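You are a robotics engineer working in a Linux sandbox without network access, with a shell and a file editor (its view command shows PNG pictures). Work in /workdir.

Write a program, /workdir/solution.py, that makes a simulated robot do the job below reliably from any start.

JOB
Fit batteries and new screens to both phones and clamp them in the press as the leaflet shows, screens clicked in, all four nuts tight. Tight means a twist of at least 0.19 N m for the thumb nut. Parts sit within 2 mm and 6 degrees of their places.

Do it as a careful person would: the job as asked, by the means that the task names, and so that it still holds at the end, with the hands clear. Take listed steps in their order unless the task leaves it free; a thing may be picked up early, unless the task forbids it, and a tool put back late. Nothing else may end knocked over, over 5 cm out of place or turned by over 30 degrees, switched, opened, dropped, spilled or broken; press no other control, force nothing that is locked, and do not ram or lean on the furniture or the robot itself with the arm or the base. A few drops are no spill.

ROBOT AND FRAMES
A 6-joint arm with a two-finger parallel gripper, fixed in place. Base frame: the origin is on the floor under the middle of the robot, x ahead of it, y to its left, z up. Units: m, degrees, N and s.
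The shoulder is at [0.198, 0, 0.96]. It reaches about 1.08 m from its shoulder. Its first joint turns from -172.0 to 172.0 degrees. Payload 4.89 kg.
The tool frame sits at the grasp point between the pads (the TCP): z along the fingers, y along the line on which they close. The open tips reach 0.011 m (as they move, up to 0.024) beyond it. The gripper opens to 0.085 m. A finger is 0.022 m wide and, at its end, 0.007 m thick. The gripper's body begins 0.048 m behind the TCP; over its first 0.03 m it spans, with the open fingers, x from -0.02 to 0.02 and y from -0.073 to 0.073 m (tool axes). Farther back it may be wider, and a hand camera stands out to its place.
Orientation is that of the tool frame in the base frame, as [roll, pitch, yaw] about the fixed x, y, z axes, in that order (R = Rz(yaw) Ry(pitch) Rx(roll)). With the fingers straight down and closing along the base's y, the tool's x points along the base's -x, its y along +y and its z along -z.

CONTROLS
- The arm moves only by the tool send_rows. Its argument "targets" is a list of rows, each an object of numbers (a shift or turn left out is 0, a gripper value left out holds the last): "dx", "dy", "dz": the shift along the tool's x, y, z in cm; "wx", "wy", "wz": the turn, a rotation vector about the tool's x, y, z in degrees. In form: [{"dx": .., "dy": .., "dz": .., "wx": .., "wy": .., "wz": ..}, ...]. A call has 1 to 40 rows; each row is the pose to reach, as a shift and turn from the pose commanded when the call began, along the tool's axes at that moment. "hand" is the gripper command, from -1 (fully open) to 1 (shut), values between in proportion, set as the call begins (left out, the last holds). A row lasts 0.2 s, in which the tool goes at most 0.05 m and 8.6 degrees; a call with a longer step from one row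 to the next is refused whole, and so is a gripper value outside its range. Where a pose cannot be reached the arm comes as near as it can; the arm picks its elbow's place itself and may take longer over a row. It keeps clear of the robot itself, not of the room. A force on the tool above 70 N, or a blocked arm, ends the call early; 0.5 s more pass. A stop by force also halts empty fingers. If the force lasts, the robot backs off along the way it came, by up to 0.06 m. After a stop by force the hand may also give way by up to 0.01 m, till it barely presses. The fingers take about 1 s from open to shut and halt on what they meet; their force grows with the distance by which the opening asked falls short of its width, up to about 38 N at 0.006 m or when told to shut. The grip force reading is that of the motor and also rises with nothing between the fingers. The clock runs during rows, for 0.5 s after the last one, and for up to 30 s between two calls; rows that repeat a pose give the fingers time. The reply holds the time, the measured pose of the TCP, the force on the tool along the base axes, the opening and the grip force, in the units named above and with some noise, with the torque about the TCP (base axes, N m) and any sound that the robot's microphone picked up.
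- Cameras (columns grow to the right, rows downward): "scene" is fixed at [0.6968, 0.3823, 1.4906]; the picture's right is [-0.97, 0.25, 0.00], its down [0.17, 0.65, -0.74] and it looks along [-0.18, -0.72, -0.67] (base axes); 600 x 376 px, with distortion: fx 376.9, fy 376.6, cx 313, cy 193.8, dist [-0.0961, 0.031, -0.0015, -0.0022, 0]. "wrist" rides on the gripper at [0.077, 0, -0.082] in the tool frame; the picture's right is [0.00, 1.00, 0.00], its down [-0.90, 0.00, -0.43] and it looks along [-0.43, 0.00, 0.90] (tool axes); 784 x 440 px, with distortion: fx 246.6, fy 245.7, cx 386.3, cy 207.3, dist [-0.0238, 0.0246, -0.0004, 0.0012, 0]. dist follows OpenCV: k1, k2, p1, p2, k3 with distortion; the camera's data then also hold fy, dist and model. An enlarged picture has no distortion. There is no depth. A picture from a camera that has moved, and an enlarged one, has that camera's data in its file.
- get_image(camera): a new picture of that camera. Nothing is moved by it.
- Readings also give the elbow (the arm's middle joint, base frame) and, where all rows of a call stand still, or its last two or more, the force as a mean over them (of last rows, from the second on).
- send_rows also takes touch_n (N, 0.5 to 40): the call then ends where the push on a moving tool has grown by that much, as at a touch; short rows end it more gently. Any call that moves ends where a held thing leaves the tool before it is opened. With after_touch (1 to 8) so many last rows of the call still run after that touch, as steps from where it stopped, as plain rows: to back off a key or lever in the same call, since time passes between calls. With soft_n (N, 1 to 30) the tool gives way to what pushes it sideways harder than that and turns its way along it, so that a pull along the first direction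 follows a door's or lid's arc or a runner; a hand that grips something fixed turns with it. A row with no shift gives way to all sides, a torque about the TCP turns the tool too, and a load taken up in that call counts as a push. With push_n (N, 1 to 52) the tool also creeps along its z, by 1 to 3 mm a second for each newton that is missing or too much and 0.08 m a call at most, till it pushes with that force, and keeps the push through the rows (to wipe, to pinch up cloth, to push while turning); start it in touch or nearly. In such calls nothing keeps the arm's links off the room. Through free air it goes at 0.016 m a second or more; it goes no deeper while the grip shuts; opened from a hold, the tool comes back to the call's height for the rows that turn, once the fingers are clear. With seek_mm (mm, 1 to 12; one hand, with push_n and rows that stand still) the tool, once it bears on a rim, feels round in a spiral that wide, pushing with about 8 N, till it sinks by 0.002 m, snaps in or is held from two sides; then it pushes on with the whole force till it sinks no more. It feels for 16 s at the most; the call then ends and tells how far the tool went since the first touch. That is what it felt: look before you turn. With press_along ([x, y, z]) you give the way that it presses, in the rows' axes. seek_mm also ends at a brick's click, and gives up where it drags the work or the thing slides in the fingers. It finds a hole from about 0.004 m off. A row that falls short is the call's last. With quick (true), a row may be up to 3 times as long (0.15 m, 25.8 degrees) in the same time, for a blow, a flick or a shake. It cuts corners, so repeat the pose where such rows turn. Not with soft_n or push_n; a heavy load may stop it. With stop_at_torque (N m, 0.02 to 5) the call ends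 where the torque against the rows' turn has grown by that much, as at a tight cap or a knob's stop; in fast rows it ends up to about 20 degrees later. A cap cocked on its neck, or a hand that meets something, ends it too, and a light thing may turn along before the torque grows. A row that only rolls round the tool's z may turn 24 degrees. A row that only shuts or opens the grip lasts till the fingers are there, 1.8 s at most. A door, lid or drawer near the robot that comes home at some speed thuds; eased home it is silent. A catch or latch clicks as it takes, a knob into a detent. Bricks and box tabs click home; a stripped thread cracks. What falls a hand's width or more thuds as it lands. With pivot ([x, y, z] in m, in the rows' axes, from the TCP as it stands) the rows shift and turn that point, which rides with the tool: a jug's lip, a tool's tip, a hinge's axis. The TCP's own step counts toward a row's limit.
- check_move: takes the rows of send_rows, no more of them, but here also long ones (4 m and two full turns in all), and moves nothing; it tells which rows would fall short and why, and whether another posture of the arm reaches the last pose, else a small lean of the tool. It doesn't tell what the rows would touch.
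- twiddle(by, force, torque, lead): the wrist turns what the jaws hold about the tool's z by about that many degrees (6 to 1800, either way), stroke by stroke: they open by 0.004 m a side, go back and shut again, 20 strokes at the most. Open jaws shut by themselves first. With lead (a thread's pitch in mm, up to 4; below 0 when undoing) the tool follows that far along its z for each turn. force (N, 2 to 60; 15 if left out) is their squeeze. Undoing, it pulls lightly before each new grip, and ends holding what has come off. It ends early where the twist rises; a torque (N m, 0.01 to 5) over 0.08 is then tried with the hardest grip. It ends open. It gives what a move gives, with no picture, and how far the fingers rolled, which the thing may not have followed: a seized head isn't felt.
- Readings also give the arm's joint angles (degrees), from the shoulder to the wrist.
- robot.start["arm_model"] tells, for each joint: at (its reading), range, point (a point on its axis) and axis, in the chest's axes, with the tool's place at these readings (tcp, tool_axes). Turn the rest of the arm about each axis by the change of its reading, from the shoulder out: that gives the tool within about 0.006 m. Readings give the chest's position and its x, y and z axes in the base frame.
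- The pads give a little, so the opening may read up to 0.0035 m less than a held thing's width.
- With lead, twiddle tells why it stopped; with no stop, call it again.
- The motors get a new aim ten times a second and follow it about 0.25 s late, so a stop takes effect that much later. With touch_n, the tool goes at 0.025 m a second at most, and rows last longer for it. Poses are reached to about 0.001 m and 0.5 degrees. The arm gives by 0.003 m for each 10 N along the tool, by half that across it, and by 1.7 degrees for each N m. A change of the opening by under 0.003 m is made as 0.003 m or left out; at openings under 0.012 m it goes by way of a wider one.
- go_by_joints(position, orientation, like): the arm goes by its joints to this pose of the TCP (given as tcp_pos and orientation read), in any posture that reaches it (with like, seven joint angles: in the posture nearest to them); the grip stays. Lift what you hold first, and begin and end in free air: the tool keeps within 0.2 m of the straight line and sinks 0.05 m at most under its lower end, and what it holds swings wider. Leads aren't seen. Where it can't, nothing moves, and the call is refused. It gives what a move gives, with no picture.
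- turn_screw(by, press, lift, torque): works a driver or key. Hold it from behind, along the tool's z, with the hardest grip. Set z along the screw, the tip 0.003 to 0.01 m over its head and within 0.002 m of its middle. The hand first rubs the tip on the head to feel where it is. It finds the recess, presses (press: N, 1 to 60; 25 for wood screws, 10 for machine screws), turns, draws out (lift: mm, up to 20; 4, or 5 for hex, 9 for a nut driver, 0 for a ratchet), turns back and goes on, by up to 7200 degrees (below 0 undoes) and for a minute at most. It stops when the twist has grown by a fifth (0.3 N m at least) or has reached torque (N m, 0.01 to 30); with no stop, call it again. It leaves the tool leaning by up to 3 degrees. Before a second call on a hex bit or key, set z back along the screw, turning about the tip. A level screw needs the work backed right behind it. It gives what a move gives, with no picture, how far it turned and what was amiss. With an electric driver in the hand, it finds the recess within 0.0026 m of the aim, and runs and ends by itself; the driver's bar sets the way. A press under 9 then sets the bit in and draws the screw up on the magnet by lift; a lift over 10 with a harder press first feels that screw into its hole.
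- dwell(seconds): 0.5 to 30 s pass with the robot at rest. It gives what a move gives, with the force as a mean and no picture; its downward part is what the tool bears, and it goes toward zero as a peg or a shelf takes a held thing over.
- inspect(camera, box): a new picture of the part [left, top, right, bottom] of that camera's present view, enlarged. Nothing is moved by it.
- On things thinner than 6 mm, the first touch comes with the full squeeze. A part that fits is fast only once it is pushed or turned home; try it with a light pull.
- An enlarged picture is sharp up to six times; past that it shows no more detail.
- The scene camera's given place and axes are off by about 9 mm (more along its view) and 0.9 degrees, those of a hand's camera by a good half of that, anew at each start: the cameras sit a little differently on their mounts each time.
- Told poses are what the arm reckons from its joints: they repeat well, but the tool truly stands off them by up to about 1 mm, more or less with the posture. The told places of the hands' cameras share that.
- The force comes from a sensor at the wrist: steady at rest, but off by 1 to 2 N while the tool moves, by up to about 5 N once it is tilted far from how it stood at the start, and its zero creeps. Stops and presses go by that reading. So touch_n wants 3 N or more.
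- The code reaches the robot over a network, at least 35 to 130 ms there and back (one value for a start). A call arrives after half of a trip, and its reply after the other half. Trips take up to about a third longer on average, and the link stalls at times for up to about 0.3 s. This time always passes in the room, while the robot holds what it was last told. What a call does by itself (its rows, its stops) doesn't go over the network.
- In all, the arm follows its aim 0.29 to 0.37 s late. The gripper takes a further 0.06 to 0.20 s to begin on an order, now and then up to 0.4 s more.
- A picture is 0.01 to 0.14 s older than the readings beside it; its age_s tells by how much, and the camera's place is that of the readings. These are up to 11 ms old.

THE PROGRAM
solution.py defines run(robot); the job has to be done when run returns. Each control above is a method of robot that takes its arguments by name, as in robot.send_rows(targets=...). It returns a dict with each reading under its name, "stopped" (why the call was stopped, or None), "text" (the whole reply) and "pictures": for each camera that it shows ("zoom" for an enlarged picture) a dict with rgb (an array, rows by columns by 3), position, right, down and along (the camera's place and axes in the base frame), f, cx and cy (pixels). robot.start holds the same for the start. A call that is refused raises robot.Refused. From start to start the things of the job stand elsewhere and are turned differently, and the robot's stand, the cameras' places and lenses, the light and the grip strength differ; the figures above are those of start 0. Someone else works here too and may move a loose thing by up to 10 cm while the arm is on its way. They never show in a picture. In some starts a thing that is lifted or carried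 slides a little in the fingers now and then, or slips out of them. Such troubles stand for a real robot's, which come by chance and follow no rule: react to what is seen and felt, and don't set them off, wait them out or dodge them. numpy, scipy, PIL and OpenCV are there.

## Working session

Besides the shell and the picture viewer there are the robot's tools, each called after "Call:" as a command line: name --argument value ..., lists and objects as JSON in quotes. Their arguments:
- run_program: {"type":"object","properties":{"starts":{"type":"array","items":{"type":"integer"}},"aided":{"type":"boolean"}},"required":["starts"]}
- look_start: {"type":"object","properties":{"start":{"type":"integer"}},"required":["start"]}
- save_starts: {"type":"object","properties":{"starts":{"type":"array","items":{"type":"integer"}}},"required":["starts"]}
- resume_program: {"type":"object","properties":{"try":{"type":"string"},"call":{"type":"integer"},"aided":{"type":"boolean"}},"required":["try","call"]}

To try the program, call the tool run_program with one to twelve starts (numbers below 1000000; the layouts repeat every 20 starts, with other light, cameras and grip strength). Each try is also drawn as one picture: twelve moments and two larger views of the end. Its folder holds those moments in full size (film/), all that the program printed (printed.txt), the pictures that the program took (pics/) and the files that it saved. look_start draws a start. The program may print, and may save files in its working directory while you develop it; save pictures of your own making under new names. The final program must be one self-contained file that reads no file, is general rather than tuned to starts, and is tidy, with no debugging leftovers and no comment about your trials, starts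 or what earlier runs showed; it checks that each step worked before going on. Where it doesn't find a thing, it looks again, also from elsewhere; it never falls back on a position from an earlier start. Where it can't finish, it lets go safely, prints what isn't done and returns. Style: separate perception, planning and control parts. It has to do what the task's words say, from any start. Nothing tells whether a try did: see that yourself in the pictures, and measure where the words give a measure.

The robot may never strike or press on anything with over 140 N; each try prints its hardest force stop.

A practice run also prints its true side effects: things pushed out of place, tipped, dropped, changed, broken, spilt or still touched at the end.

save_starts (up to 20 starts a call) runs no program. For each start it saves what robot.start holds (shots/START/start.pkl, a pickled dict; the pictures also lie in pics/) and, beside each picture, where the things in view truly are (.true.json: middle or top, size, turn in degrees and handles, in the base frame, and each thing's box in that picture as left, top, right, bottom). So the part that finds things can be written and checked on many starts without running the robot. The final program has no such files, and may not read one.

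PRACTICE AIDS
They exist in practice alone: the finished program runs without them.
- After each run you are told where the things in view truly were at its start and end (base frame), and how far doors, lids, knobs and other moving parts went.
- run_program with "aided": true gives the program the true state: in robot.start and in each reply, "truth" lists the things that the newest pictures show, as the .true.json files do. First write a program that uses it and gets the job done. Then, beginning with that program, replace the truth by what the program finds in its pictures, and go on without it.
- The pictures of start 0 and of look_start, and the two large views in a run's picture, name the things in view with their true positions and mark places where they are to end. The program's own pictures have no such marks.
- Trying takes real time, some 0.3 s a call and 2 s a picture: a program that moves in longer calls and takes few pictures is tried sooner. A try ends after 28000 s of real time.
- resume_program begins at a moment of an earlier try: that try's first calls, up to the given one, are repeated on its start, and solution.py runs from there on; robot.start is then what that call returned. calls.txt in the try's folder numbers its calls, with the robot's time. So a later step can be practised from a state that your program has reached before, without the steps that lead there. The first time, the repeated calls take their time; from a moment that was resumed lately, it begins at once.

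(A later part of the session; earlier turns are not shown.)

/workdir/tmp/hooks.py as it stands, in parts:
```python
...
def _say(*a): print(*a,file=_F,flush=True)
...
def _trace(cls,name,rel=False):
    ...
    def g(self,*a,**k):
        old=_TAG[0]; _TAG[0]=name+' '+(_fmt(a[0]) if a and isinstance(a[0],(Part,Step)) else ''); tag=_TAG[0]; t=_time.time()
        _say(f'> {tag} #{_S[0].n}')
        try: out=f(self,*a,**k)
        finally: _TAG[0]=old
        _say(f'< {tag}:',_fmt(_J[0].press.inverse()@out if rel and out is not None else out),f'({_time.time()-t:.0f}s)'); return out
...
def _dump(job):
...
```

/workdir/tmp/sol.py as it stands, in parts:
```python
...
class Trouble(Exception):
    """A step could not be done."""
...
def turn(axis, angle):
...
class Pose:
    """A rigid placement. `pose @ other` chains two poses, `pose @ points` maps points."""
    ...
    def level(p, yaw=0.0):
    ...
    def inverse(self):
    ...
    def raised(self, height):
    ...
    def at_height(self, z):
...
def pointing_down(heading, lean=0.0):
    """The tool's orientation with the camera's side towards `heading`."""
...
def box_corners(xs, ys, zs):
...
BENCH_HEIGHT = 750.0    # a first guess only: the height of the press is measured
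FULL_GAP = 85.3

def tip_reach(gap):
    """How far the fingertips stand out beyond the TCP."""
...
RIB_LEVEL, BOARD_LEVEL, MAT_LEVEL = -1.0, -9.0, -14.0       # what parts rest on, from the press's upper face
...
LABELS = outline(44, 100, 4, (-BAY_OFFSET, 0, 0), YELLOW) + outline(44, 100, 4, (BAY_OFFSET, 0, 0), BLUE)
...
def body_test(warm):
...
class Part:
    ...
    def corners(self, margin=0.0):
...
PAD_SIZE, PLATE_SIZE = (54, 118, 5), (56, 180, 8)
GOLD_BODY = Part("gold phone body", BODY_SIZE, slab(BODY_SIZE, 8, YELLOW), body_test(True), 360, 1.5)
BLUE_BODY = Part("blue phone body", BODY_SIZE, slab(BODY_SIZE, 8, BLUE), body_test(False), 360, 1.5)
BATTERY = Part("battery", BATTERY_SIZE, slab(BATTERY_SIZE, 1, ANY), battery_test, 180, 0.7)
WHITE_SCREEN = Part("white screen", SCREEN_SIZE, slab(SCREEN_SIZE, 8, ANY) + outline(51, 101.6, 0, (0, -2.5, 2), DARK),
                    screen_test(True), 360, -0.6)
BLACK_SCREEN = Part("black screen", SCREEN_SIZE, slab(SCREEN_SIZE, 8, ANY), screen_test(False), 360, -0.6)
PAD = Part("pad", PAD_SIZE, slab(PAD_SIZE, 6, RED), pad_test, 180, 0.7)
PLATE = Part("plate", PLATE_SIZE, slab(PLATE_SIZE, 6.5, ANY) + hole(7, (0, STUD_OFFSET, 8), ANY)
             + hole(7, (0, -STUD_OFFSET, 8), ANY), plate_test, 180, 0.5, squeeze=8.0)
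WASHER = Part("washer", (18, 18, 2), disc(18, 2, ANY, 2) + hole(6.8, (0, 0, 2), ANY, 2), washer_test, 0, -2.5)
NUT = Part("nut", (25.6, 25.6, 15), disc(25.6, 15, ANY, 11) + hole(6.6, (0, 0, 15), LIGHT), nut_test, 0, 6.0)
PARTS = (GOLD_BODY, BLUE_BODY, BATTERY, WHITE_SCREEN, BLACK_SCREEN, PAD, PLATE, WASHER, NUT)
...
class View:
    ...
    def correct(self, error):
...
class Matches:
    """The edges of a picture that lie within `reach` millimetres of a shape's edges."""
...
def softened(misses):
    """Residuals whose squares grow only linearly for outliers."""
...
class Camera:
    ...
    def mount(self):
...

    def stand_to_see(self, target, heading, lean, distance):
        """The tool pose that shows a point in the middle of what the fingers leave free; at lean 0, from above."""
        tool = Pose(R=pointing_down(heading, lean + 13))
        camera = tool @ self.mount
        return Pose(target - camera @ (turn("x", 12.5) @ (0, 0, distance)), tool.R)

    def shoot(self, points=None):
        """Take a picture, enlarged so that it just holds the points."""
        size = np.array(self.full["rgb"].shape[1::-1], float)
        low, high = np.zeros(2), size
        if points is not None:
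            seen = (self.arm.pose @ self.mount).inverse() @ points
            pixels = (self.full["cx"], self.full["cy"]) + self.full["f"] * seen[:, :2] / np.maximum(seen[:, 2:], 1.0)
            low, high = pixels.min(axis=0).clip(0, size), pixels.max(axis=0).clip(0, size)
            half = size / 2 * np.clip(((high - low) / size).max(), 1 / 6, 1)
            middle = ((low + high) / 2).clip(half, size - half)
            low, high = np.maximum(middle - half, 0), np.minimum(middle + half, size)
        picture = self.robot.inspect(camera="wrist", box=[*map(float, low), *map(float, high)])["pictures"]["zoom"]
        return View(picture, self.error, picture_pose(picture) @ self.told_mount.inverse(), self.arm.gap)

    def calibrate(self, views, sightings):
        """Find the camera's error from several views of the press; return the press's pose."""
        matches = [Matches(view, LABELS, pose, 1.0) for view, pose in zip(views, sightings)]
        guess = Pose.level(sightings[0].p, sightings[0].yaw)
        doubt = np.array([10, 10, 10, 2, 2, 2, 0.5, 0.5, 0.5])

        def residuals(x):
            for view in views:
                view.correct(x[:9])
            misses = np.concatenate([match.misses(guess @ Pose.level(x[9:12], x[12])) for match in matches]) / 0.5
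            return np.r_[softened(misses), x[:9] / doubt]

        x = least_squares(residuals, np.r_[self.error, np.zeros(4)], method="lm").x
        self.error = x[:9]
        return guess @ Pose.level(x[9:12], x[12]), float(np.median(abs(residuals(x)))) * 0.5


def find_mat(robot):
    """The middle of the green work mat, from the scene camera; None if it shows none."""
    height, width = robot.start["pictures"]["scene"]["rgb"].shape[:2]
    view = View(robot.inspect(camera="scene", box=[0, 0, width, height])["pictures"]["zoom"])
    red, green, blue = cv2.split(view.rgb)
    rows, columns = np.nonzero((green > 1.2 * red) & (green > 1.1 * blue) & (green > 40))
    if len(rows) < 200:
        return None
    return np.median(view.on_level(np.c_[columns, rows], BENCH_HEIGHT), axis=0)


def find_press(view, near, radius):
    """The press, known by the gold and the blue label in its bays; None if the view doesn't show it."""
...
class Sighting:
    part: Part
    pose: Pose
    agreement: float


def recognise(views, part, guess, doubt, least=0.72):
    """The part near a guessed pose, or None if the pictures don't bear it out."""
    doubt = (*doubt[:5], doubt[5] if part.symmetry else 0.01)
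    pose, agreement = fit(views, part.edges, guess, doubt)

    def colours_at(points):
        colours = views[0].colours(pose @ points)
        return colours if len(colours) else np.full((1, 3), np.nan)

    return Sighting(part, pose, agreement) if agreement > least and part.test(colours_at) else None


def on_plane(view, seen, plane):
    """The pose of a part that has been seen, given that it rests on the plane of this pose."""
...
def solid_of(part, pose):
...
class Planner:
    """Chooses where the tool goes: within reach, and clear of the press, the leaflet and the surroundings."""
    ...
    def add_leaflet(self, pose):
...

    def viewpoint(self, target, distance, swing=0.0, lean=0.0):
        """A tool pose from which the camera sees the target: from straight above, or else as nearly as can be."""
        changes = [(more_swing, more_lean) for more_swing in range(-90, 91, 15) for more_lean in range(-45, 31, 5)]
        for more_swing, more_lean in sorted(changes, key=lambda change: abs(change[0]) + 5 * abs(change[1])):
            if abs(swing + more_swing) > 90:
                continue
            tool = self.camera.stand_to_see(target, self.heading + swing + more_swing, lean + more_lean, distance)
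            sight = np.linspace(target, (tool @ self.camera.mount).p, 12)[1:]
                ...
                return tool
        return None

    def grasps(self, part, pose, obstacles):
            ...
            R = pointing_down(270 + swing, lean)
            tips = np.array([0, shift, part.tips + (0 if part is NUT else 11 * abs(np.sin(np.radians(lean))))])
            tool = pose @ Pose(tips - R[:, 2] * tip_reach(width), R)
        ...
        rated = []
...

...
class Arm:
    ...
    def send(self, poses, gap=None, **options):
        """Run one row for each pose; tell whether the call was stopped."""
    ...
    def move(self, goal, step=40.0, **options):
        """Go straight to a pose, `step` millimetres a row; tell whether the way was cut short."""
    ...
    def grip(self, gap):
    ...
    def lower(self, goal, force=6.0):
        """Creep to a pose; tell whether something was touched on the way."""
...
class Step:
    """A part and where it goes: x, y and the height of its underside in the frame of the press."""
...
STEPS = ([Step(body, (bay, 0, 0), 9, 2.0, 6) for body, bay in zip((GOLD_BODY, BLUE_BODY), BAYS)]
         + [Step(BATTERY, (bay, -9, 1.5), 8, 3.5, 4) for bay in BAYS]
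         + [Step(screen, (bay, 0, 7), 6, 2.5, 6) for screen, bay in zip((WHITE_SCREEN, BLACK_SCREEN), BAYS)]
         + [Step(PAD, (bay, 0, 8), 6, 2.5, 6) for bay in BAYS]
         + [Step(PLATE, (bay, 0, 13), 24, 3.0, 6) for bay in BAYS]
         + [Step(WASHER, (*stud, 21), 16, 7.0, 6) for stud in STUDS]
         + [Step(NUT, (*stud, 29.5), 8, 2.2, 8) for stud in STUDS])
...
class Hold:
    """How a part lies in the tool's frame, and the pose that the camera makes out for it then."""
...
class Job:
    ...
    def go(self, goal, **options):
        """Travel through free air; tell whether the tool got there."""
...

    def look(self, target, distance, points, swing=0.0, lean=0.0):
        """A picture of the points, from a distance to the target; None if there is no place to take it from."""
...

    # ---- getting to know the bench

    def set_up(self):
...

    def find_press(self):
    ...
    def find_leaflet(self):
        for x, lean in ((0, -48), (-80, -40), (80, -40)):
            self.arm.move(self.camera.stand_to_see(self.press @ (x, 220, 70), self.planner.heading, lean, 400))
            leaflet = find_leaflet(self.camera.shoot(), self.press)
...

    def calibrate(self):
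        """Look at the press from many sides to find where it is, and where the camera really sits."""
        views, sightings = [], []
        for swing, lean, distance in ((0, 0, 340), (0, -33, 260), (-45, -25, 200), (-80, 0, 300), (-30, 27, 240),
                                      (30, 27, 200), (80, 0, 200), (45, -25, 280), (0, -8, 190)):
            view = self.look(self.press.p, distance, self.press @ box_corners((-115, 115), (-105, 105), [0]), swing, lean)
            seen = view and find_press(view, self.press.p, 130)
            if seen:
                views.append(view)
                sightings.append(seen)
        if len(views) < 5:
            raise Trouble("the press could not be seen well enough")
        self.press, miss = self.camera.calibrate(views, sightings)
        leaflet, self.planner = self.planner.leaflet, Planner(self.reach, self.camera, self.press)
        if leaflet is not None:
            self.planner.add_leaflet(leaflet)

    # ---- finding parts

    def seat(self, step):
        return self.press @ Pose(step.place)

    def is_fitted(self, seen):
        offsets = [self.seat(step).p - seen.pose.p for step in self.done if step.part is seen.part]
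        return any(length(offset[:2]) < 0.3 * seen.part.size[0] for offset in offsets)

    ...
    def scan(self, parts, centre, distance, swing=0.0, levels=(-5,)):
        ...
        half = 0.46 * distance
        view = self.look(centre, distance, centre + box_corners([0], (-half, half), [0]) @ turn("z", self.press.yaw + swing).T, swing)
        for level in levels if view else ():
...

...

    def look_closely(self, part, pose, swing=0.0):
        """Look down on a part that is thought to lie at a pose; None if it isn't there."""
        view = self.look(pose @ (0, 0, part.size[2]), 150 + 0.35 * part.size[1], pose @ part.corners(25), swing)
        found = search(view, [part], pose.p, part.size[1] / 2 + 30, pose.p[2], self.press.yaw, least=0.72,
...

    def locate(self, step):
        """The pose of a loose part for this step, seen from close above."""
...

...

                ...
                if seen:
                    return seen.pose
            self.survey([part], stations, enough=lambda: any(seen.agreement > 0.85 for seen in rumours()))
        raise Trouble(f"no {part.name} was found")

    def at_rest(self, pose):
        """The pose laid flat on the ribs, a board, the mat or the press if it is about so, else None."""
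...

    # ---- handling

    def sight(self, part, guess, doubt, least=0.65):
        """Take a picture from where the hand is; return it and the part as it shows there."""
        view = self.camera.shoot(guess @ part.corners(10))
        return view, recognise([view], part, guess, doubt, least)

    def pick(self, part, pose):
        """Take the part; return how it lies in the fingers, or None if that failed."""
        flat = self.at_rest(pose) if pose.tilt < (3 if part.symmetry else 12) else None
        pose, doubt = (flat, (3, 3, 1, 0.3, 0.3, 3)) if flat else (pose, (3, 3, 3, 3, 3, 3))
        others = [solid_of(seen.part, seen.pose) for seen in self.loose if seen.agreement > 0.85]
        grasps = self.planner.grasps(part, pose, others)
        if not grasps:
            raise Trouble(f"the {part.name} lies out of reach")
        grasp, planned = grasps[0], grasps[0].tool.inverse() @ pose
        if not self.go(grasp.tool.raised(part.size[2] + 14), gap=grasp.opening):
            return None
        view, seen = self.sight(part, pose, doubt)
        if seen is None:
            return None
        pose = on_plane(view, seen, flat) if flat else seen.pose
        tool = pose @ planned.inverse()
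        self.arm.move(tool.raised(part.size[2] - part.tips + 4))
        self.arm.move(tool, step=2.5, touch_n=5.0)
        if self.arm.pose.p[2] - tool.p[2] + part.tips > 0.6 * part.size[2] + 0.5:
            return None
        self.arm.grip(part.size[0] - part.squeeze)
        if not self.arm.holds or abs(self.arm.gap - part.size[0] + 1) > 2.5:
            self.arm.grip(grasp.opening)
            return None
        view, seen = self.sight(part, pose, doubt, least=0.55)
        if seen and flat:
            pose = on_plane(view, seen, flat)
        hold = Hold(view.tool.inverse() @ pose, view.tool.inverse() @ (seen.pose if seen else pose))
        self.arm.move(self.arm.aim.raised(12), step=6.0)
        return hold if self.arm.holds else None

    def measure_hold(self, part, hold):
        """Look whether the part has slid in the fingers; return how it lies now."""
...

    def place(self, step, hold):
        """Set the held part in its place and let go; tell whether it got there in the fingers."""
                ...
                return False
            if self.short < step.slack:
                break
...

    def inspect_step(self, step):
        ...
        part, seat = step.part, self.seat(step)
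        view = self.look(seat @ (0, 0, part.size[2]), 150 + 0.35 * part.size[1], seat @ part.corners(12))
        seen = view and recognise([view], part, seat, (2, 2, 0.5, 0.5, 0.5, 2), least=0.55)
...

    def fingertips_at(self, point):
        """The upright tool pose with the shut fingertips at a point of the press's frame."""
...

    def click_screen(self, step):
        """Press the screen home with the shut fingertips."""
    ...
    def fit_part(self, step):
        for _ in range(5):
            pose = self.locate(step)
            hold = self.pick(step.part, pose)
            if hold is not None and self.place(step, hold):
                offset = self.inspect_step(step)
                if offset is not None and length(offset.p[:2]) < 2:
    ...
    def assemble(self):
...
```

```bash
cd /workdir && cp -r src tmp/src_ctx3 && python - <<'E'
import re
def sub(f,a,b,n=1):
    s=open(f).read(); assert s.count(a)>=1,(f,a); open(f,'w').write(s.replace(a,b) if n==0 else s.replace(a,b,n))
def block(f,start,end,new):
    s=open(f).read(); i=s.index(start); j=s.index(end,i+1) if end else len(s); open(f,'w').write(s[:i]+new+s[j:])
open('tmp/ed.py','w').write('''
def sub(f,a,b,n=1):
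    f='/workdir/src/'+f; s=open(f).read(); assert s.count(a)>=1,(f,a); open(f,'w').write(s.replace(a,b) if n==0 else s.replace(a,b,n))
def block(f,start,end,new):
    f='/workdir/src/'+f; s=open(f).read(); i=s.index(start); j=s.index(end,i+1) if end else len(s); open(f,'w').write(s[:i]+new+s[j:])
''')
P='src/c_perception.py'; D='src/d_planning.py'; J='src/f_job.py'; M='src/b_models.py'
block(P,'    def stand_to_see','    def shoot','''    def stand_to_see(self, target, heading, lean, slant, distance):
        """The tool pose from which the line of sight to a point is `slant` off the tool's axis."""
        R = pointing_down(heading, lean)
        return Pose(target - R @ (self.mount.p + turn("y", -slant) @ (0, 0, distance)), R)

''')
block(P,'    def calibrate','def find_mat','''    def calibrate(self, views, sightings, height):
        """Find the camera's error from views of the press, whose height is known; return the press's pose."""
        matches = [Matches(view, LABELS, pose, 1.0) for view, pose in zip(views, sightings)]
        guess = Pose.level(sightings[0].p, sightings[0].yaw).at_height(height)
        doubt = np.array([10, 10, 10, 2, 2, 2, 0.5, 0.5, 0.5])

        def press(x):
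            return guess @ Pose.level((x[9], x[10], 0), x[11])

        def residuals(x):
            for view in views:
                view.correct(x[:9])
            misses = np.concatenate([match.misses(press(x)) for match in matches]) / 0.5
            return np.r_[softened(misses), x[:9] / doubt]

        x = least_squares(residuals, np.r_[self.error, np.zeros(3)], method="lm").x
        self.error = x[:9]
        return press(x)


''')
sub(P,'''    agreement: float


def recognise''','''    agreement: float
    view: View


def recognise''')
sub(P,'Sighting(part, pose, agreement) if','Sighting(part, pose, agreement, views[0]) if')
sub(D,'def viewpoint(self, target, distance, swing=0.0, lean=0.0):','def viewpoint(self, target, distance, swing, lean, slant):')
sub(D,'lean + more_lean, distance)','lean + more_lean, slant, distance)')
sub(D,'for more_lean in range(-45, 31, 5)]','for more_lean in range(-45, 41, 5)]')
block(J,'    def look(self','    # ---- getting','''    def look(self, target, distance, points, swing=0.0, lean=0.0, slant=0.0):
        """A picture of the points, from a distance to the target; None if there is no place to take it from."""
        tool = self.planner.viewpoint(target, distance, swing, lean, slant)
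        if tool is None or not self.go(tool, gap=FULL_GAP):
            return None
        return self.camera.shoot(points)

    def look_down_on(self, part, pose, margin):
        """A close picture of a part at a pose, taken with the tool upright if that can be."""
        distance, extent = 150 + 0.35 * part.size[1], part.size[1] / 2 + margin
        slant = max(0.0, np.degrees(np.arctan2(extent, distance)) - 15)
        return self.look(pose @ (0, 0, part.size[2]), distance, pose @ part.corners(margin), slant=slant)

    def fingertips_at(self, point, swing=0.0):
        """The upright tool pose with the shut fingertips at a point of the press's frame."""
        return self.press @ Pose(np.add(point, (0, 0, tip_reach(0))), pointing_down(270 + swing))

    def feel(self, place, highest, lowest):
        """The height of what the shut fingertips meet at a place of the press's frame."""
        above = self.fingertips_at((*place, highest + 3))
        self.go(above, gap=SHUT)
        if self.arm.lower(self.fingertips_at((*place, lowest - 3)), force=3.5):
            self.arm.send([self.arm.aim.raised(-2.5)] * 3)
        height = self.arm.pose.p[2] - self.press.p[2] - tip_reach(0)
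        self.arm.move(above)
        return height

''')
sub(J,'self.planner.heading, lean, 400))','self.planner.heading, lean + 13, 13, 400))')
block(J,'    def calibrate','    # ---- finding parts','''    def calibrate(self):
        """Look at the press from many places and feel its height, to find where it is and where the camera sits."""
        views, sightings = [], []

        def observe(stations):
            for x, y, z, swing in stations:
                self.go(self.fingertips_at((x, y, z), swing), gap=FULL_GAP)
                view = self.camera.shoot(self.press @ box_corners((-90, 90), (-65, 65), [0]))
                seen = find_press(view, self.press.p, 130)
                if seen:
                    views.append(view)
                    sightings.append(seen)
            if len(views) < 4:
                raise Trouble("the press could not be seen well enough")

        observe([(0, 0, 220, 0), (0, 0, 220, -90), (0, 0, 90, -90), (0, 0, 90, 90), (0, 0, 220, 90), (0, -60, 150, 0)])
        self.press = self.camera.calibrate(views, sightings, np.median([pose.p[2] for pose in sightings]))
        self.press = self.press.raised(self.feel((0, 0), 25, -25))
        observe([(0, 0, 60, 0), (-52, 60, 40, 0), (52, 60, 40, 0), (52, 0, 40, 0), (-52, 0, 40, 0)])
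        self.press = self.camera.calibrate(views, sightings, self.press.p[2])
        leaflet, self.planner = self.planner.leaflet, Planner(self.reach, self.camera, self.press)
        if leaflet is not None:
            self.planner.add_leaflet(leaflet)

''')
sub(J,'''self.press.yaw + swing).T, swing)''','''self.press.yaw + swing).T, swing, 13, 13)''')
sub(J,'''    def look_closely(self, part, pose, swing=0.0):''','''    def look_closely(self, part, pose):''')
sub(J,'''view = self.look(pose @ (0, 0, part.size[2]), 150 + 0.35 * part.size[1], pose @ part.corners(25), swing)''','''view = self.look_down_on(part, pose, 25)''')
sub(J,'''                    return seen.pose
''','''                    return seen
''')
block(J,'    def at_rest','    def measure_hold','''    # ---- handling

    def pick(self, seen):
        """Take a part that has been seen; return how it lies in the fingers, or None if that failed."""
        part, pose = seen.part, seen.pose
        flat = pose.tilt < (3 if part.symmetry else 12)
        pose, doubt = (Pose.level(pose.p, pose.yaw), (3, 3, 3, 0.01, 0.01, 3)) if flat else (pose, (3, 3, 3, 3, 3, 3))
        others = [solid_of(other.part, other.pose) for other in self.loose if other.agreement > 0.85]
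        grasps = self.planner.grasps(part, pose, others)
        if not grasps:
            raise Trouble(f"the {part.name} lies out of reach")
        grasp, planned = grasps[0], grasps[0].tool.inverse() @ pose
        if not self.go(grasp.tool.raised(part.size[2] - part.tips + 12), gap=grasp.opening):
            return None
        seen = recognise([self.camera.shoot(pose @ part.corners(10)), seen.view], part, pose, doubt)
        if seen is None:
            return None
        pose = seen.pose
        on_rib = abs(pose.p[2] - self.press.p[2] - RIB_LEVEL) < 2
        tips = part.tips if on_rib else max(part.tips, 0.5)
        tool = (pose @ planned.inverse()).raised(tips - part.tips)
        self.arm.move(tool.raised(part.size[2] - tips + 4))
        self.arm.move(tool, step=2.5, touch_n=5.0)
        if self.arm.pose.p[2] - tool.p[2] + tips > 0.6 * part.size[2] + 0.5:
            return None
        self.arm.grip(part.size[0] - part.squeeze)
        if not self.arm.holds or abs(self.arm.gap - part.size[0] + 1) > 2.5:
            self.arm.grip(grasp.opening)
            return None
        view = self.camera.shoot(pose @ part.corners(10))
        seen = recognise([view], part, pose, (3, 3, 1, *doubt[3:]), least=0.55)
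        if seen:
            pose = on_plane(view, seen, pose)
        hold = Hold(view.tool.inverse() @ pose, view.tool.inverse() @ (seen.pose if seen else pose))
        self.arm.move(self.arm.aim.raised(12), step=6.0)
        return hold if self.arm.holds else None

''')
sub(J,'''if self.short < step.slack:''','''if self.short < step.slack + max(0, -part.tips):''')
sub(J,'''view = self.look(seat @ (0, 0, part.size[2]), 150 + 0.35 * part.size[1], seat @ part.corners(12))''','''view = self.look_down_on(part, seat, 12)''')
block(J,'    def fingertips_at(self, point):','    def click_screen','')
sub(J,'''            pose = self.locate(step)
            hold = self.pick(step.part, pose)
            if hold is not None and self.place(step, hold):
''','''            hold = self.pick(self.locate(step))
            if hold is not None and self.place(step, hold):
                if step.part is not WASHER:
                    top = step.place[2] + step.part.size[2]
                    self.feel(step.place[:2], top + 5, top - 6)
''')
sub(J,'Step(WASHER, (*stud, 21), 16, 7.0, 6)','Step(WASHER, (*stud, 21), 19, 3.0, 6)')
sub(J,'Step(PLATE, (bay, 0, 13), 24, 3.0, 6)','Step(PLATE, (bay, 0, 13), 24, -2.0, 6)')
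sub(J,'(bay, 0, 7), 6, 2.5, 6)','(bay, 0, 7), 9, 2.0, 6)'); sub(J,'(bay, 0, 8), 6, 2.5, 6)','(bay, 0, 8), 8, 2.0, 6)'); sub(J,'(bay, -9, 1.5), 8, 3.5, 4)','(bay, -9, 1.5), 10, 3.5, 4)')
sub(M,'FULL_GAP = 85.3','FULL_GAP, SHUT = 85.3, 0.5')
sub(M,'body_test(True), 360, 1.5','body_test(True), 360, -3.0'); sub(M,'body_test(False), 360, 1.5','body_test(False), 360, -3.0')
sub(M,'battery_test, 180, 0.7','battery_test, 180, -3.0'); sub(M,'360, -0.6','360, -5.0',0); sub(M,'pad_test, 180, 0.7','pad_test, 180, -4.0')
sub(M,'plate_test, 180, 0.5','plate_test, 180, -4.0'); sub(M,'washer_test, 0, -2.5)','washer_test, 0, -5.0, squeeze=9.0)'); sub(M,'nut_test, 0, 6.0','nut_test, 0, 2.0')
sub(D,'''part.tips + (0 if part is NUT else 11 * abs(np.sin(np.radians(lean))))''','''part.tips + (9 if part is NUT else 11) * abs(np.sin(np.radians(lean)))''')
H='tmp/hooks.py'
sub(H,"isinstance(a[0],(Part,Step))","isinstance(a[0],(Part,Step,Sighting))")
E
cat > tmp/main2.py <<'E'
def run(robot):
    t0=_time.time(); job=Job(robot)
    try:
        job.set_up(); _say('PRESS',job.press.p,job.press.yaw,job.camera.error)
        _say('FEEL',[round(job.feel((x,y),1,-1),2) for x,y in ((-84,-78),(-84,78),(84,78),(84,-78),(0,0))])
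        job.assemble()
    except Exception as e:
        _say(_tb.format_exc()); print('FAILED',repr(e))
    finally:
        _dump(job); print(len(job.done),'steps; wall',round(_time.time()-t0))
E
./build.sh tmp/hooks.py tmp/main2.py && python -c "import solution" && python -m pyflakes tmp/sol.py 2>&1 | head
```

```text
python3.13: No module named pyflakes
```

Call:
run_program --starts '[21,23,24,28,29,30,31,22]' --aided true

```text
start 21: the program ran to its end; ended at 168 s after 127 calls; force stops 0; side effects: none; picture: runs/021_start21/film.png
truly, at the start (base frame, m): gold phone body middle [0.568, -0.23, 0.756], turned -135.0 degrees; slim battery middle [0.722, -0.273, 0.755], turned -135.0 degrees; silicone pad middle [0.691, -0.104, 0.755], turned -135.0 degrees; press plate middle [0.693, -0.353, 0.757], turned -135.0 degrees; washer middle [0.75, -0.216, 0.754], turned -135.0 degrees; washer middle [0.785, -0.18, 0.754], turned -135.0 degrees; blue phone body middle [0.312, -0.469, 0.756], turned -137.0 degrees; slim battery middle [0.351, -0.625, 0.755], turned -137.0 degrees; silicone pad middle [0.184, -0.589, 0.755], turned -137.0 degrees; press plate middle [0.432, -0.597, 0.757], turned -137.0 degrees; washer middle [0.294, -0.651, 0.754], turned -137.0 degrees; washer middle [0.257, -0.685, 0.754], turned -137.0 degrees; white screen middle [0.629, -0.167, 0.754], turned -135.0 degrees; thumb nut middle [0.942, -0.314, 0.747], turned 87.0 degrees; thumb nut middle [0.837, -0.349, 0.747], turned -81.0 degrees; black screen middle [0.248, -0.529, 0.754], turned -137.0 degrees
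truly, at the end (base frame, m): gold phone body middle [0.568, -0.23, 0.756], turned -135.0 degrees; slim battery middle [0.722, -0.273, 0.755], turned -135.0 degrees; silicone pad middle [0.691, -0.104, 0.755], turned -135.0 degrees; press plate middle [0.693, -0.353, 0.757], turned -135.0 degrees; washer middle [0.75, -0.216, 0.754], turned -135.0 degrees; washer middle [0.785, -0.18, 0.754], turned -135.0 degrees; blue phone body middle [0.312, -0.469, 0.756], turned -137.0 degrees; slim battery middle [0.351, -0.625, 0.755], turned -137.0 degrees; silicone pad middle [0.184, -0.589, 0.755], turned -137.0 degrees; press plate middle [0.432, -0.597, 0.757], turned -137.0 degrees; washer middle [0.294, -0.651, 0.754], turned -137.0 degrees; washer middle [0.257, -0.685, 0.754], turned -137.0 degrees; white screen middle [0.629, -0.167, 0.754], turned -135.0 degrees; thumb nut middle [0.942, -0.314, 0.747], turned 87.0 degrees; thumb nut middle [0.837, -0.349, 0.747], turned -81.0 degrees; black screen middle [0.248, -0.529, 0.754], turned -137.0 degrees
FAILED Trouble('the gold phone body in the gold bay could not be fitted')
0 steps; wall 181

start 23: the program ran to its end; ended at 212 s after 136 calls; force stops 0; side effects: none; picture: runs/021_start23/film.png
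truly, at the start (base frame, m): gold phone body middle [0.563, -0.031, 0.756], turned -139.0 degrees; slim battery middle [0.713, -0.086, 0.755], turned -139.0 degrees; silicone pad middle [0.696, 0.084, 0.755], turned -139.0 degrees; press plate middle [0.677, -0.163, 0.757], turned -139.0 degrees; washer middle [0.746, -0.032, 0.754], turned -139.0 degrees; washer middle [0.784, 0.001, 0.754], turned -139.0 degrees; blue phone body middle [0.291, -0.292, 0.756], turned -134.0 degrees; slim battery middle [0.338, -0.446, 0.755], turned -134.0 degrees; silicone pad middle [0.169, -0.42, 0.755], turned -134.0 degrees; press plate middle [0.417, -0.413, 0.757], turned -134.0 degrees; washer middle [0.282, -0.475, 0.754], turned -134.0 degrees; white screen middle [0.63, 0.027, 0.754], turned -139.0 degrees; thumb nut middle [0.798, 0.157, 0.747], turned 108.0 degrees; thumb nut middle [0.752, -0.139, 0.752], turned -140.0 degrees; black screen middle [0.23, -0.356, 0.754], turned -134.0 degrees; thumb nut middle [0.177, -0.544, 0.747], turned -167.0 degrees
truly, at the end (base frame, m): gold phone body middle [0.55, -0.042, 0.756], turned -139.0 degrees; slim battery middle [0.713, -0.086, 0.755], turned -139.0 degrees; silicone pad middle [0.697, 0.084, 0.755], turned -139.0 degrees; press plate middle [0.677, -0.163, 0.757], turned -139.0 degrees; washer middle [0.746, -0.032, 0.754], turned -139.0 degrees; washer middle [0.784, 0.001, 0.754], turned -139.0 degrees; blue phone body middle [0.291, -0.292, 0.756], turned -134.0 degrees; slim battery middle [0.338, -0.446, 0.755], turned -134.0 degrees; silicone pad middle [0.169, -0.42, 0.755], turned -134.0 degrees; press plate middle [0.417, -0.413, 0.757], turned -134.0 degrees; washer middle [0.282, -0.475, 0.754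], turned -134.0 degrees; washer middle [0.247, -0.511, 0.754], turned -134.0 degrees; white screen middle [0.63, 0.027, 0.754], turned -139.0 degrees; thumb nut middle [0.798, 0.157, 0.747], turned 108.0 degrees; thumb nut middle [0.752, -0.138, 0.752], turned -140.0 degrees; black screen middle [0.23, -0.356, 0.754], turned -134.0 degrees
FAILED Trouble('the gold phone body in the gold bay could not be fitted')
0 steps; wall 213

start 24: the program ran to its end; ended at 421 s after 311 calls; force stops 0; side effects: none; picture: runs/021_start24/film.png
truly, at the start (base frame, m): gold phone body middle [0.63, -0.172, 0.756], turned -135.0 degrees; slim battery middle [0.784, -0.216, 0.755], turned -135.0 degrees; silicone pad middle [0.754, -0.047, 0.755], turned -135.0 degrees; press plate middle [0.754, -0.296, 0.757], turned -135.0 degrees; washer middle [0.812, -0.159, 0.754], turned -135.0 degrees; washer middle [0.848, -0.124, 0.754], turned -135.0 degrees; blue phone body middle [0.37, -0.432, 0.756], turned -135.0 degrees; slim battery middle [0.414, -0.586, 0.755], turned -135.0 degrees; silicone pad middle [0.245, -0.556, 0.755], turned -135.0 degrees; press plate middle [0.494, -0.556, 0.757], turned -135.0 degrees; washer middle [0.357, -0.614, 0.754], turned -135.0 degrees; washer middle [0.322, -0.65, 0.754], turned -135.0 degrees; white screen middle [0.692, -0.11, 0.754], turned -135.0 degrees; thumb nut middle [0.983, -0.301, 0.747], turned 38.0 degrees; thumb nut middle [0.994, -0.166, 0.747], turned -31.0 degrees; black screen middle [0.308, -0.494, 0.754], turned -135.0 degrees
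truly, at the end (base frame, m): gold phone body middle [0.625, -0.354, 0.757], turned -135.0 degrees; silicone pad middle [0.754, -0.047, 0.755], turned -135.0 degrees; press plate middle [0.754, -0.296, 0.757], turned -135.0 degrees; washer middle [0.812, -0.159, 0.754], turned -135.0 degrees; washer middle [0.848, -0.124, 0.754], turned -135.0 degrees; blue phone body middle [0.552, -0.427, 0.757], turned -135.0 degrees; silicone pad middle [0.245, -0.556, 0.755], turned -135.0 degrees; press plate middle [0.494, -0.556, 0.757], turned -135.0 degrees; washer middle [0.357, -0.614, 0.754], turned -135.0 degrees; washer middle [0.322, -0.65, 0.754], turned -135.0 degrees; white screen middle [0.625, -0.354, 0.762], turned -135.0 degrees; thumb nut middle [0.983, -0.301, 0.747], turned 38.0 degrees; thumb nut middle [0.994, -0.166, 0.747], turned -31.0 degrees; black screen middle [0.554, -0.425, 0.762], turned -135.0 degrees; thumb nut middle [0.163, -0.659, 0.747], turned -134.0 degrees; thumb nut middle [0.204, -0.453, 0.747], turned -123.0 degrees
FAILED Trouble('no black screen was found')
5 steps; wall 383

start 28: the program ran to its end; ended at 759 s after 549 calls; force stops 0; side effects: none; picture: runs/021_start28/film.png
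truly, at the start (base frame, m): gold phone body middle [0.491, -0.159, 0.756], turned -144.0 degrees; slim battery middle [0.636, -0.227, 0.755], turned -144.0 degrees; silicone pad middle [0.634, -0.056, 0.755], turned -144.0 degrees; press plate middle [0.593, -0.301, 0.757], turned -144.0 degrees; washer middle [0.673, -0.176, 0.754], turned -144.0 degrees; washer middle [0.714, -0.147, 0.754], turned -144.0 degrees; blue phone body middle [0.271, -0.443, 0.756], turned -140.0 degrees; slim battery middle [0.3, -0.601, 0.755], turned -140.0 degrees; silicone pad middle [0.135, -0.555, 0.755], turned -140.0 degrees; press plate middle [0.382, -0.578, 0.757], turned -140.0 degrees; washer middle [0.241, -0.624, 0.754], turned -140.0 degrees; washer middle [0.202, -0.656, 0.754], turned -140.0 degrees; white screen middle [0.563, -0.107, 0.754], turned -144.0 degrees; thumb nut middle [0.746, -0.011, 0.747], turned -23.0 degrees; thumb nut middle [0.694, -0.22, 0.752], turned 121.0 degrees; black screen middle [0.203, -0.499, 0.754], turned -140.0 degrees
truly, at the end (base frame, m): gold phone body middle [0.484, -0.353, 0.757], turned -135.0 degrees; silicone pad middle [0.484, -0.353, 0.765], turned -135.0 degrees; press plate middle [0.484, -0.353, 0.771], turned -135.0 degrees; washer middle [0.539, -0.408, 0.776], turned -163.0 degrees; blue phone body middle [0.41, -0.427, 0.757], turned -135.0 degrees; press plate middle [0.41, -0.426, 0.771], turned -135.0 degrees; washer middle [0.465, -0.482, 0.776], turned -144.0 degrees; white screen middle [0.484, -0.353, 0.761], turned -135.0 degrees; thumb nut middle [0.465, -0.482, 0.791], turned -23.0 degrees; thumb nut middle [0.429, -0.298, 0.791], turned 119.0 degrees; black screen middle [0.41, -0.427, 0.761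], turned -135.0 degrees; thumb nut middle [0.355, -0.372, 0.791], turned -137.0 degrees; thumb nut middle [0.539, -0.409, 0.791], turned 67.0 degrees; leaflet middle [0.7, -0.585, 0.873], turned -137.0 degrees; parts board middle [0.263, -0.573, 0.746], turned -140.0 degrees; parts board middle [0.618, -0.185, 0.746], turned -144.0 degrees
18 steps; wall 645

start 29: the program ran to its end; ended at 805 s after 560 calls; force stops 0; side effects: none; picture: runs/021_start29/film.png
truly, at the start (base frame, m): gold phone body middle [0.597, -0.245, 0.756], turned -133.0 degrees; slim battery middle [0.753, -0.282, 0.755], turned -133.0 degrees; silicone pad middle [0.716, -0.116, 0.755], turned -133.0 degrees; press plate middle [0.726, -0.364, 0.757], turned -133.0 degrees; washer middle [0.779, -0.225, 0.754], turned -133.0 degrees; washer middle [0.813, -0.188, 0.754], turned -133.0 degrees; blue phone body middle [0.339, -0.444, 0.756], turned -134.0 degrees; slim battery middle [0.385, -0.598, 0.755], turned -134.0 degrees; silicone pad middle [0.216, -0.57, 0.755], turned -134.0 degrees; press plate middle [0.464, -0.566, 0.757], turned -134.0 degrees; washer middle [0.328, -0.626, 0.754], turned -134.0 degrees; washer middle [0.293, -0.662, 0.754], turned -134.0 degrees; white screen middle [0.657, -0.18, 0.754], turned -133.0 degrees; thumb nut middle [0.697, -0.503, 0.747], turned -168.0 degrees; thumb nut middle [0.81, -0.015, 0.747], turned 124.0 degrees; black screen middle [0.277, -0.507, 0.754], turned -134.0 degrees
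truly, at the end (base frame, m): gold phone body middle [0.59, -0.389, 0.757], turned -135.0 degrees; silicone pad middle [0.59, -0.39, 0.765], turned -135.0 degrees; press plate middle [0.589, -0.389, 0.771], turned -135.0 degrees; washer middle [0.645, -0.444, 0.776], turned -129.0 degrees; blue phone body middle [0.516, -0.463, 0.757], turned -135.0 degrees; silicone pad middle [0.518, -0.463, 0.765], turned -135.0 degrees; press plate middle [0.517, -0.462, 0.771], turned -135.0 degrees; washer middle [0.572, -0.518, 0.776], turned -133.0 degrees; white screen middle [0.59, -0.389, 0.761], turned -135.0 degrees; thumb nut middle [0.535, -0.334, 0.791], turned -166.0 degrees; thumb nut middle [0.571, -0.518, 0.791], turned 120.0 degrees; black screen middle [0.516, -0.463, 0.761], turned -135.0 degrees; thumb nut middle [0.461, -0.407, 0.791], turned 57.0 degrees; thumb nut middle [0.645, -0.444, 0.791], turned 7.0 degrees; leaflet middle [0.71, -0.716, 0.873], turned -141.0 degrees; parts board middle [0.345, -0.573, 0.746], turned -134.0 degrees
18 steps; wall 704

start 30: the program ran to its end; ended at 792 s after 552 calls; force stops 0; side effects: none; picture: runs/021_start30/film.png
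truly, at the start (base frame, m): gold phone body middle [0.617, -0.02, 0.756], turned -139.0 degrees; slim battery middle [0.767, -0.075, 0.755], turned -139.0 degrees; silicone pad middle [0.75, 0.095, 0.755], turned -139.0 degrees; press plate middle [0.73, -0.153, 0.757], turned -139.0 degrees; washer middle [0.8, -0.021, 0.754], turned -139.0 degrees; washer middle [0.838, 0.011, 0.754], turned -139.0 degrees; blue phone body middle [0.32, -0.318, 0.756], turned -131.0 degrees; slim battery middle [0.375, -0.469, 0.755], turned -131.0 degrees; silicone pad middle [0.205, -0.451, 0.755], turned -131.0 degrees; press plate middle [0.452, -0.433, 0.757], turned -131.0 degrees; washer middle [0.32, -0.501, 0.754], turned -131.0 degrees; washer middle [0.288, -0.539, 0.754], turned -131.0 degrees; white screen middle [0.684, 0.038, 0.754], turned -139.0 degrees; thumb nut middle [0.886, -0.116, 0.752], turned -151.0 degrees; thumb nut middle [0.848, -0.152, 0.752], turned -5.0 degrees; black screen middle [0.262, -0.385, 0.754], turned -131.0 degrees
truly, at the end (base frame, m): gold phone body middle [0.59, -0.248, 0.757], turned -135.0 degrees; silicone pad middle [0.59, -0.248, 0.765], turned -135.0 degrees; press plate middle [0.59, -0.247, 0.771], turned -135.0 degrees; washer middle [0.645, -0.302, 0.776], turned -143.0 degrees; blue phone body middle [0.516, -0.321, 0.757], turned -135.0 degrees; silicone pad middle [0.517, -0.32, 0.765], turned -136.0 degrees; press plate middle [0.516, -0.32, 0.771], turned -135.0 degrees; washer middle [0.572, -0.376, 0.776], turned -128.0 degrees; white screen middle [0.59, -0.248, 0.761], turned -135.0 degrees; thumb nut middle [0.645, -0.303, 0.791], turned -155.0 degrees; thumb nut middle [0.535, -0.192, 0.791], turned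 -5.0 degrees; black screen middle [0.516, -0.321, 0.761], turned -135.0 degrees; thumb nut middle [0.461, -0.266, 0.791], turned -113.0 degrees; thumb nut middle [0.571, -0.376, 0.791], turned -16.0 degrees; leaflet middle [0.815, -0.438, 0.873], turned -142.0 degrees; parts board middle [0.334, -0.447, 0.746], turned -131.0 degrees
18 steps; wall 690

start 31: the program ran to its end; ended at 197 s after 135 calls; force stops 0; side effects: none; picture: runs/021_start31/film.png
truly, at the start (base frame, m): gold phone body middle [0.632, -0.027, 0.756], turned -141.0 degrees; slim battery middle [0.781, -0.087, 0.755], turned -141.0 degrees; silicone pad middle [0.769, 0.084, 0.755], turned -141.0 degrees; press plate middle [0.743, -0.163, 0.757], turned -141.0 degrees; washer middle [0.815, -0.033, 0.754], turned -141.0 degrees; washer middle [0.854, -0.002, 0.754], turned -141.0 degrees; blue phone body middle [0.351, -0.28, 0.756], turned -136.0 degrees; slim battery middle [0.393, -0.435, 0.755], turned -136.0 degrees; silicone pad middle [0.225, -0.403, 0.755], turned -136.0 degrees; press plate middle [0.474, -0.405, 0.757], turned -136.0 degrees; washer middle [0.336, -0.462, 0.754], turned -136.0 degrees; washer middle [0.301, -0.497, 0.754], turned -136.0 degrees; white screen middle [0.701, 0.028, 0.754], turned -141.0 degrees; thumb nut middle [0.852, -0.14, 0.752], turned 107.0 degrees; thumb nut middle [0.841, 0.134, 0.747], turned -9.0 degrees; black screen middle [0.288, -0.341, 0.754], turned -136.0 degrees
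truly, at the end (base frame, m): gold phone body middle [0.609, -0.047, 0.752], turned -141.0 degrees; slim battery middle [0.781, -0.087, 0.755], turned -141.0 degrees; silicone pad middle [0.769, 0.084, 0.755], turned -141.0 degrees; press plate middle [0.743, -0.163, 0.757], turned -141.0 degrees; washer middle [0.815, -0.033, 0.754], turned -141.0 degrees; washer middle [0.854, -0.002, 0.754], turned -141.0 degrees; blue phone body middle [0.351, -0.28, 0.756], turned -136.0 degrees; slim battery middle [0.393, -0.435, 0.755], turned -136.0 degrees; silicone pad middle [0.225, -0.403, 0.755], turned -136.0 degrees; press plate middle [0.474, -0.405, 0.757], turned -136.0 degrees; washer middle [0.336, -0.462, 0.754], turned -136.0 degrees; washer middle [0.301, -0.497, 0.754], turned -136.0 degrees; white screen middle [0.701, 0.028, 0.754], turned -141.0 degrees; thumb nut middle [0.853, -0.14, 0.752], turned 107.0 degrees; thumb nut middle [0.841, 0.134, 0.747], turned -9.0 degrees; black screen middle [0.288, -0.341, 0.754], turned -136.0 degrees
FAILED Trouble('the gold phone body in the gold bay could not be fitted')
0 steps; wall 212

start 22: the program ran to its end; ended at 84 s after 89 calls; force stops 0; side effects: none; picture: runs/021_start22/film.png
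truly, at the start (base frame, m): gold phone body middle [0.48, -0.17, 0.756], turned -137.0 degrees; slim battery middle [0.633, -0.218, 0.755], turned -137.0 degrees; silicone pad middle [0.608, -0.049, 0.755], turned -137.0 degrees; press plate middle [0.6, -0.297, 0.757], turned -137.0 degrees; washer middle [0.663, -0.162, 0.754], turned -137.0 degrees; washer middle [0.699, -0.128, 0.754], turned -137.0 degrees; blue phone body middle [0.226, -0.407, 0.756], turned -131.0 degrees; slim battery middle [0.281, -0.557, 0.755], turned -131.0 degrees; silicone pad middle [0.111, -0.54, 0.755], turned -131.0 degrees; press plate middle [0.359, -0.521, 0.757], turned -131.0 degrees; washer middle [0.227, -0.59, 0.754], turned -131.0 degrees; washer middle [0.194, -0.627, 0.754], turned -131.0 degrees; white screen middle [0.544, -0.109, 0.754], turned -137.0 degrees; thumb nut middle [0.538, -0.474, 0.747], turned 62.0 degrees; thumb nut middle [0.85, -0.231, 0.747], turned 4.0 degrees; black screen middle [0.169, -0.473, 0.754], turned -131.0 degrees
truly, at the end (base frame, m): gold phone body middle [0.48, -0.17, 0.756], turned -137.0 degrees; slim battery middle [0.633, -0.218, 0.755], turned -137.0 degrees; silicone pad middle [0.608, -0.049, 0.755], turned -137.0 degrees; press plate middle [0.6, -0.297, 0.757], turned -137.0 degrees; washer middle [0.663, -0.162, 0.754], turned -137.0 degrees; washer middle [0.699, -0.128, 0.754], turned -137.0 degrees; blue phone body middle [0.226, -0.407, 0.756], turned -131.0 degrees; slim battery middle [0.281, -0.557, 0.755], turned -131.0 degrees; silicone pad middle [0.111, -0.54, 0.755], turned -131.0 degrees; press plate middle [0.359, -0.521, 0.757], turned -131.0 degrees; washer middle [0.227, -0.59, 0.754], turned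 -131.0 degrees; washer middle [0.194, -0.627, 0.754], turned -131.0 degrees; white screen middle [0.544, -0.109, 0.754], turned -137.0 degrees; thumb nut middle [0.538, -0.474, 0.747], turned 62.0 degrees; thumb nut middle [0.85, -0.231, 0.747], turned 4.0 degrees; black screen middle [0.169, -0.473, 0.754], turned -131.0 degrees
FAILED Trouble('no gold phone body was found')
0 steps; wall 78
```

```bash
cd /workdir && grep -hE "^PRESS|^FEEL" runs/021_*/trace.txt | sed 's/np.float64//g' | cut -c1-150; sed -n '/> fit_part gold phone/,/> scan/p' runs/021_start21/trace.txt | head -14 | cut -c1-170;  sed -n '/> fit_part gold phone/,/> scan/p' runs/021_start31/trace.txt | head -24 | cut -c1-170
```

```text
PRESS [ 518.64 -461.36  840.5 ] -138.71453617972156 [  7.29  34.95 -79.63  -0.35  -0.98   2.85   0.89   0.14  -0.01]
FEEL [(41.2), (41.3), (41.2), (40.6), (40.7)]
PRESS [ 525.69 -449.9   843.3 ] -133.5451164090186 [ -0.47  41.11 -75.25   0.55  -0.3    0.67  -0.04   0.82   0.22]
FEEL [(40.5), (41.4), (41.5), (41.0), (41.6)]
PRESS [ 531.55 -245.83  754.3 ] -134.85811176085406 [ 7.05 10.32  2.16  0.45  0.23 -0.25  0.14 -0.15 -0.34]
FEEL [(-0.2), (0.0), (-0.2), (4.4), (-0.1)]
PRESS [ 597.78 -393.48  754.3 ] -134.91170846050892 [ 1.54  7.02 -2.23  0.18 -0.41  0.04 -0.23  0.52  0.86]
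FEEL [(0.0), (-0.1), (-0.1), (-0.1), (-0.2)]
PRESS [ 447.23 -390.03  753.8 ] -134.91260852889118 [ 1.09  0.97 -3.84  0.36  0.11  0.28 -0.25 -0.56 -0.89]
FEEL [(-0.1), (0.0), (-0.1), (0.1), (0.1)]
PRESS [ 553.53 -426.52  753.3 ] -135.08829012130047 [-1.33 -2.7   0.68  0.14 -0.01  0.54  0.23 -0.2  -0.2 ]
FEEL [(0.1), (0.2), (0.0), (0.0), (-0.1)]
PRESS [ 552.61 -281.13  753.2 ] -134.89116886096093 [ 5.05 -0.96  1.69 -0.56  0.07  0.24 -0.51 -0.03 -0.78]
FEEL [(0.0), (0.3), (0.0), (0.2), (0.1)]
PRESS [ 593.48 -241.91  753.7 ] -134.92354214739393 [ 9.03  1.17  3.92  0.34  0.41  0.01 -0.16 -0.33 -0.8 ]
FEEL [(0.2), (0.1), (4.5), (-0.1), (0.2)]
> fit_part gold phone body in the gold bay #69
> look_closely gold phone body #69
    #70 101.1 send {'hand': -1.0} p[-180.6  -60.4   67.8] F[-0.3 -0.1  0.2] T0.02 gap 85.1/0.1
    #71 102.5 send {'hand': -1.0} p[-180.1  -60.7   26.9] F[0.6 0.4 0.2] T0.03 gap 85.1/0.0
    #72 picture 19
< look_closely gold phone body: <gold phone body [-195.53 -140.54   -1.41    0.58   -0.46    0.77] 1.00> (5s)
> pick <gold phone body [-195.53 -140.54   -1.41    0.58   -0.46    0.77] 1.00> #72
    #73 104.5 send {'hand': -0.64} p[-180.   -60.7   68.7] F[-0.4 -0.1  0.3] T0.0 gap 70.4/0.1
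    #74 106.1 send {'hand': -0.64} p[-195.3 -140.2   67.5] F[ 0.8 -0.5  0.7] T0.01 gap 70.4/0.1
    #75 107.2 send {'hand': -0.64} p[-195.5 -140.2   36.9] F[-0.4  0.8  0.3] T0.03 gap 70.4/0.0
    #76 picture 20
      fit None
< pick <gold phone body [-195.53 -140.54   -1.41    0.58   -0.46    0.77] 1.00>: None (3s)
> scan  #76
> fit_part gold phone body in the gold bay #83
> look_closely gold phone body #83
    #84 134.4 send {'hand': -1.0} p[-178.7  -83.3  123. ] F[0.2 0.  0.1] T-0.01 gap 85.1/0.0
    #85 picture 20
< look_closely gold phone body: <gold phone body [-188.64 -125.85   -0.62   -0.31    0.11   -5.95] 1.00> (4s)
> pick <gold phone body [-188.64 -125.85   -0.62   -0.31    0.11   -5.95] 1.00> #85
    #86 136.2 send {'hand': -0.64} p[-188.7 -126.5   68. ] F[ 0.3 -0.1 -0.1] T0.02 gap 70.3/0.2
    #87 137.3 send {'hand': -0.64} p[-189.1 -125.2   37.9] F[0.1 0.  0.3] T0.01 gap 70.3/0.1
    #88 picture 21
      fit (array([ 0.07, -0.  ,  0.15,  0.  , -0.  , -0.03]), 0.75)
    #89 138.4 send {} p[-188.5 -126.2   30.4] F[ 0.3 -0.1  0.5] T0.0 gap 70.3/0.1
    #90 140.5 send {'touch_n': 5.0} p[-188.5 -125.8   16.3] F[-0.3  0.   1.1] T0.02 gap 70.3/0.1
    #91 142.2 send {'hand': -0.27} p[-186.9 -125.5   17.9] F[-3.1 -1.9  3.8] T-0.01 gap 55.2/3.1
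    #92 145.2 send {'hand': -0.64} p[-187.3 -125.    20.6] F[0.4 0.1 0.5] T-0.01 gap 70.3/0.1
< pick <gold phone body [-188.64 -125.85   -0.62   -0.31    0.11   -5.95] 1.00>: None (8s)
> scan  #92
```

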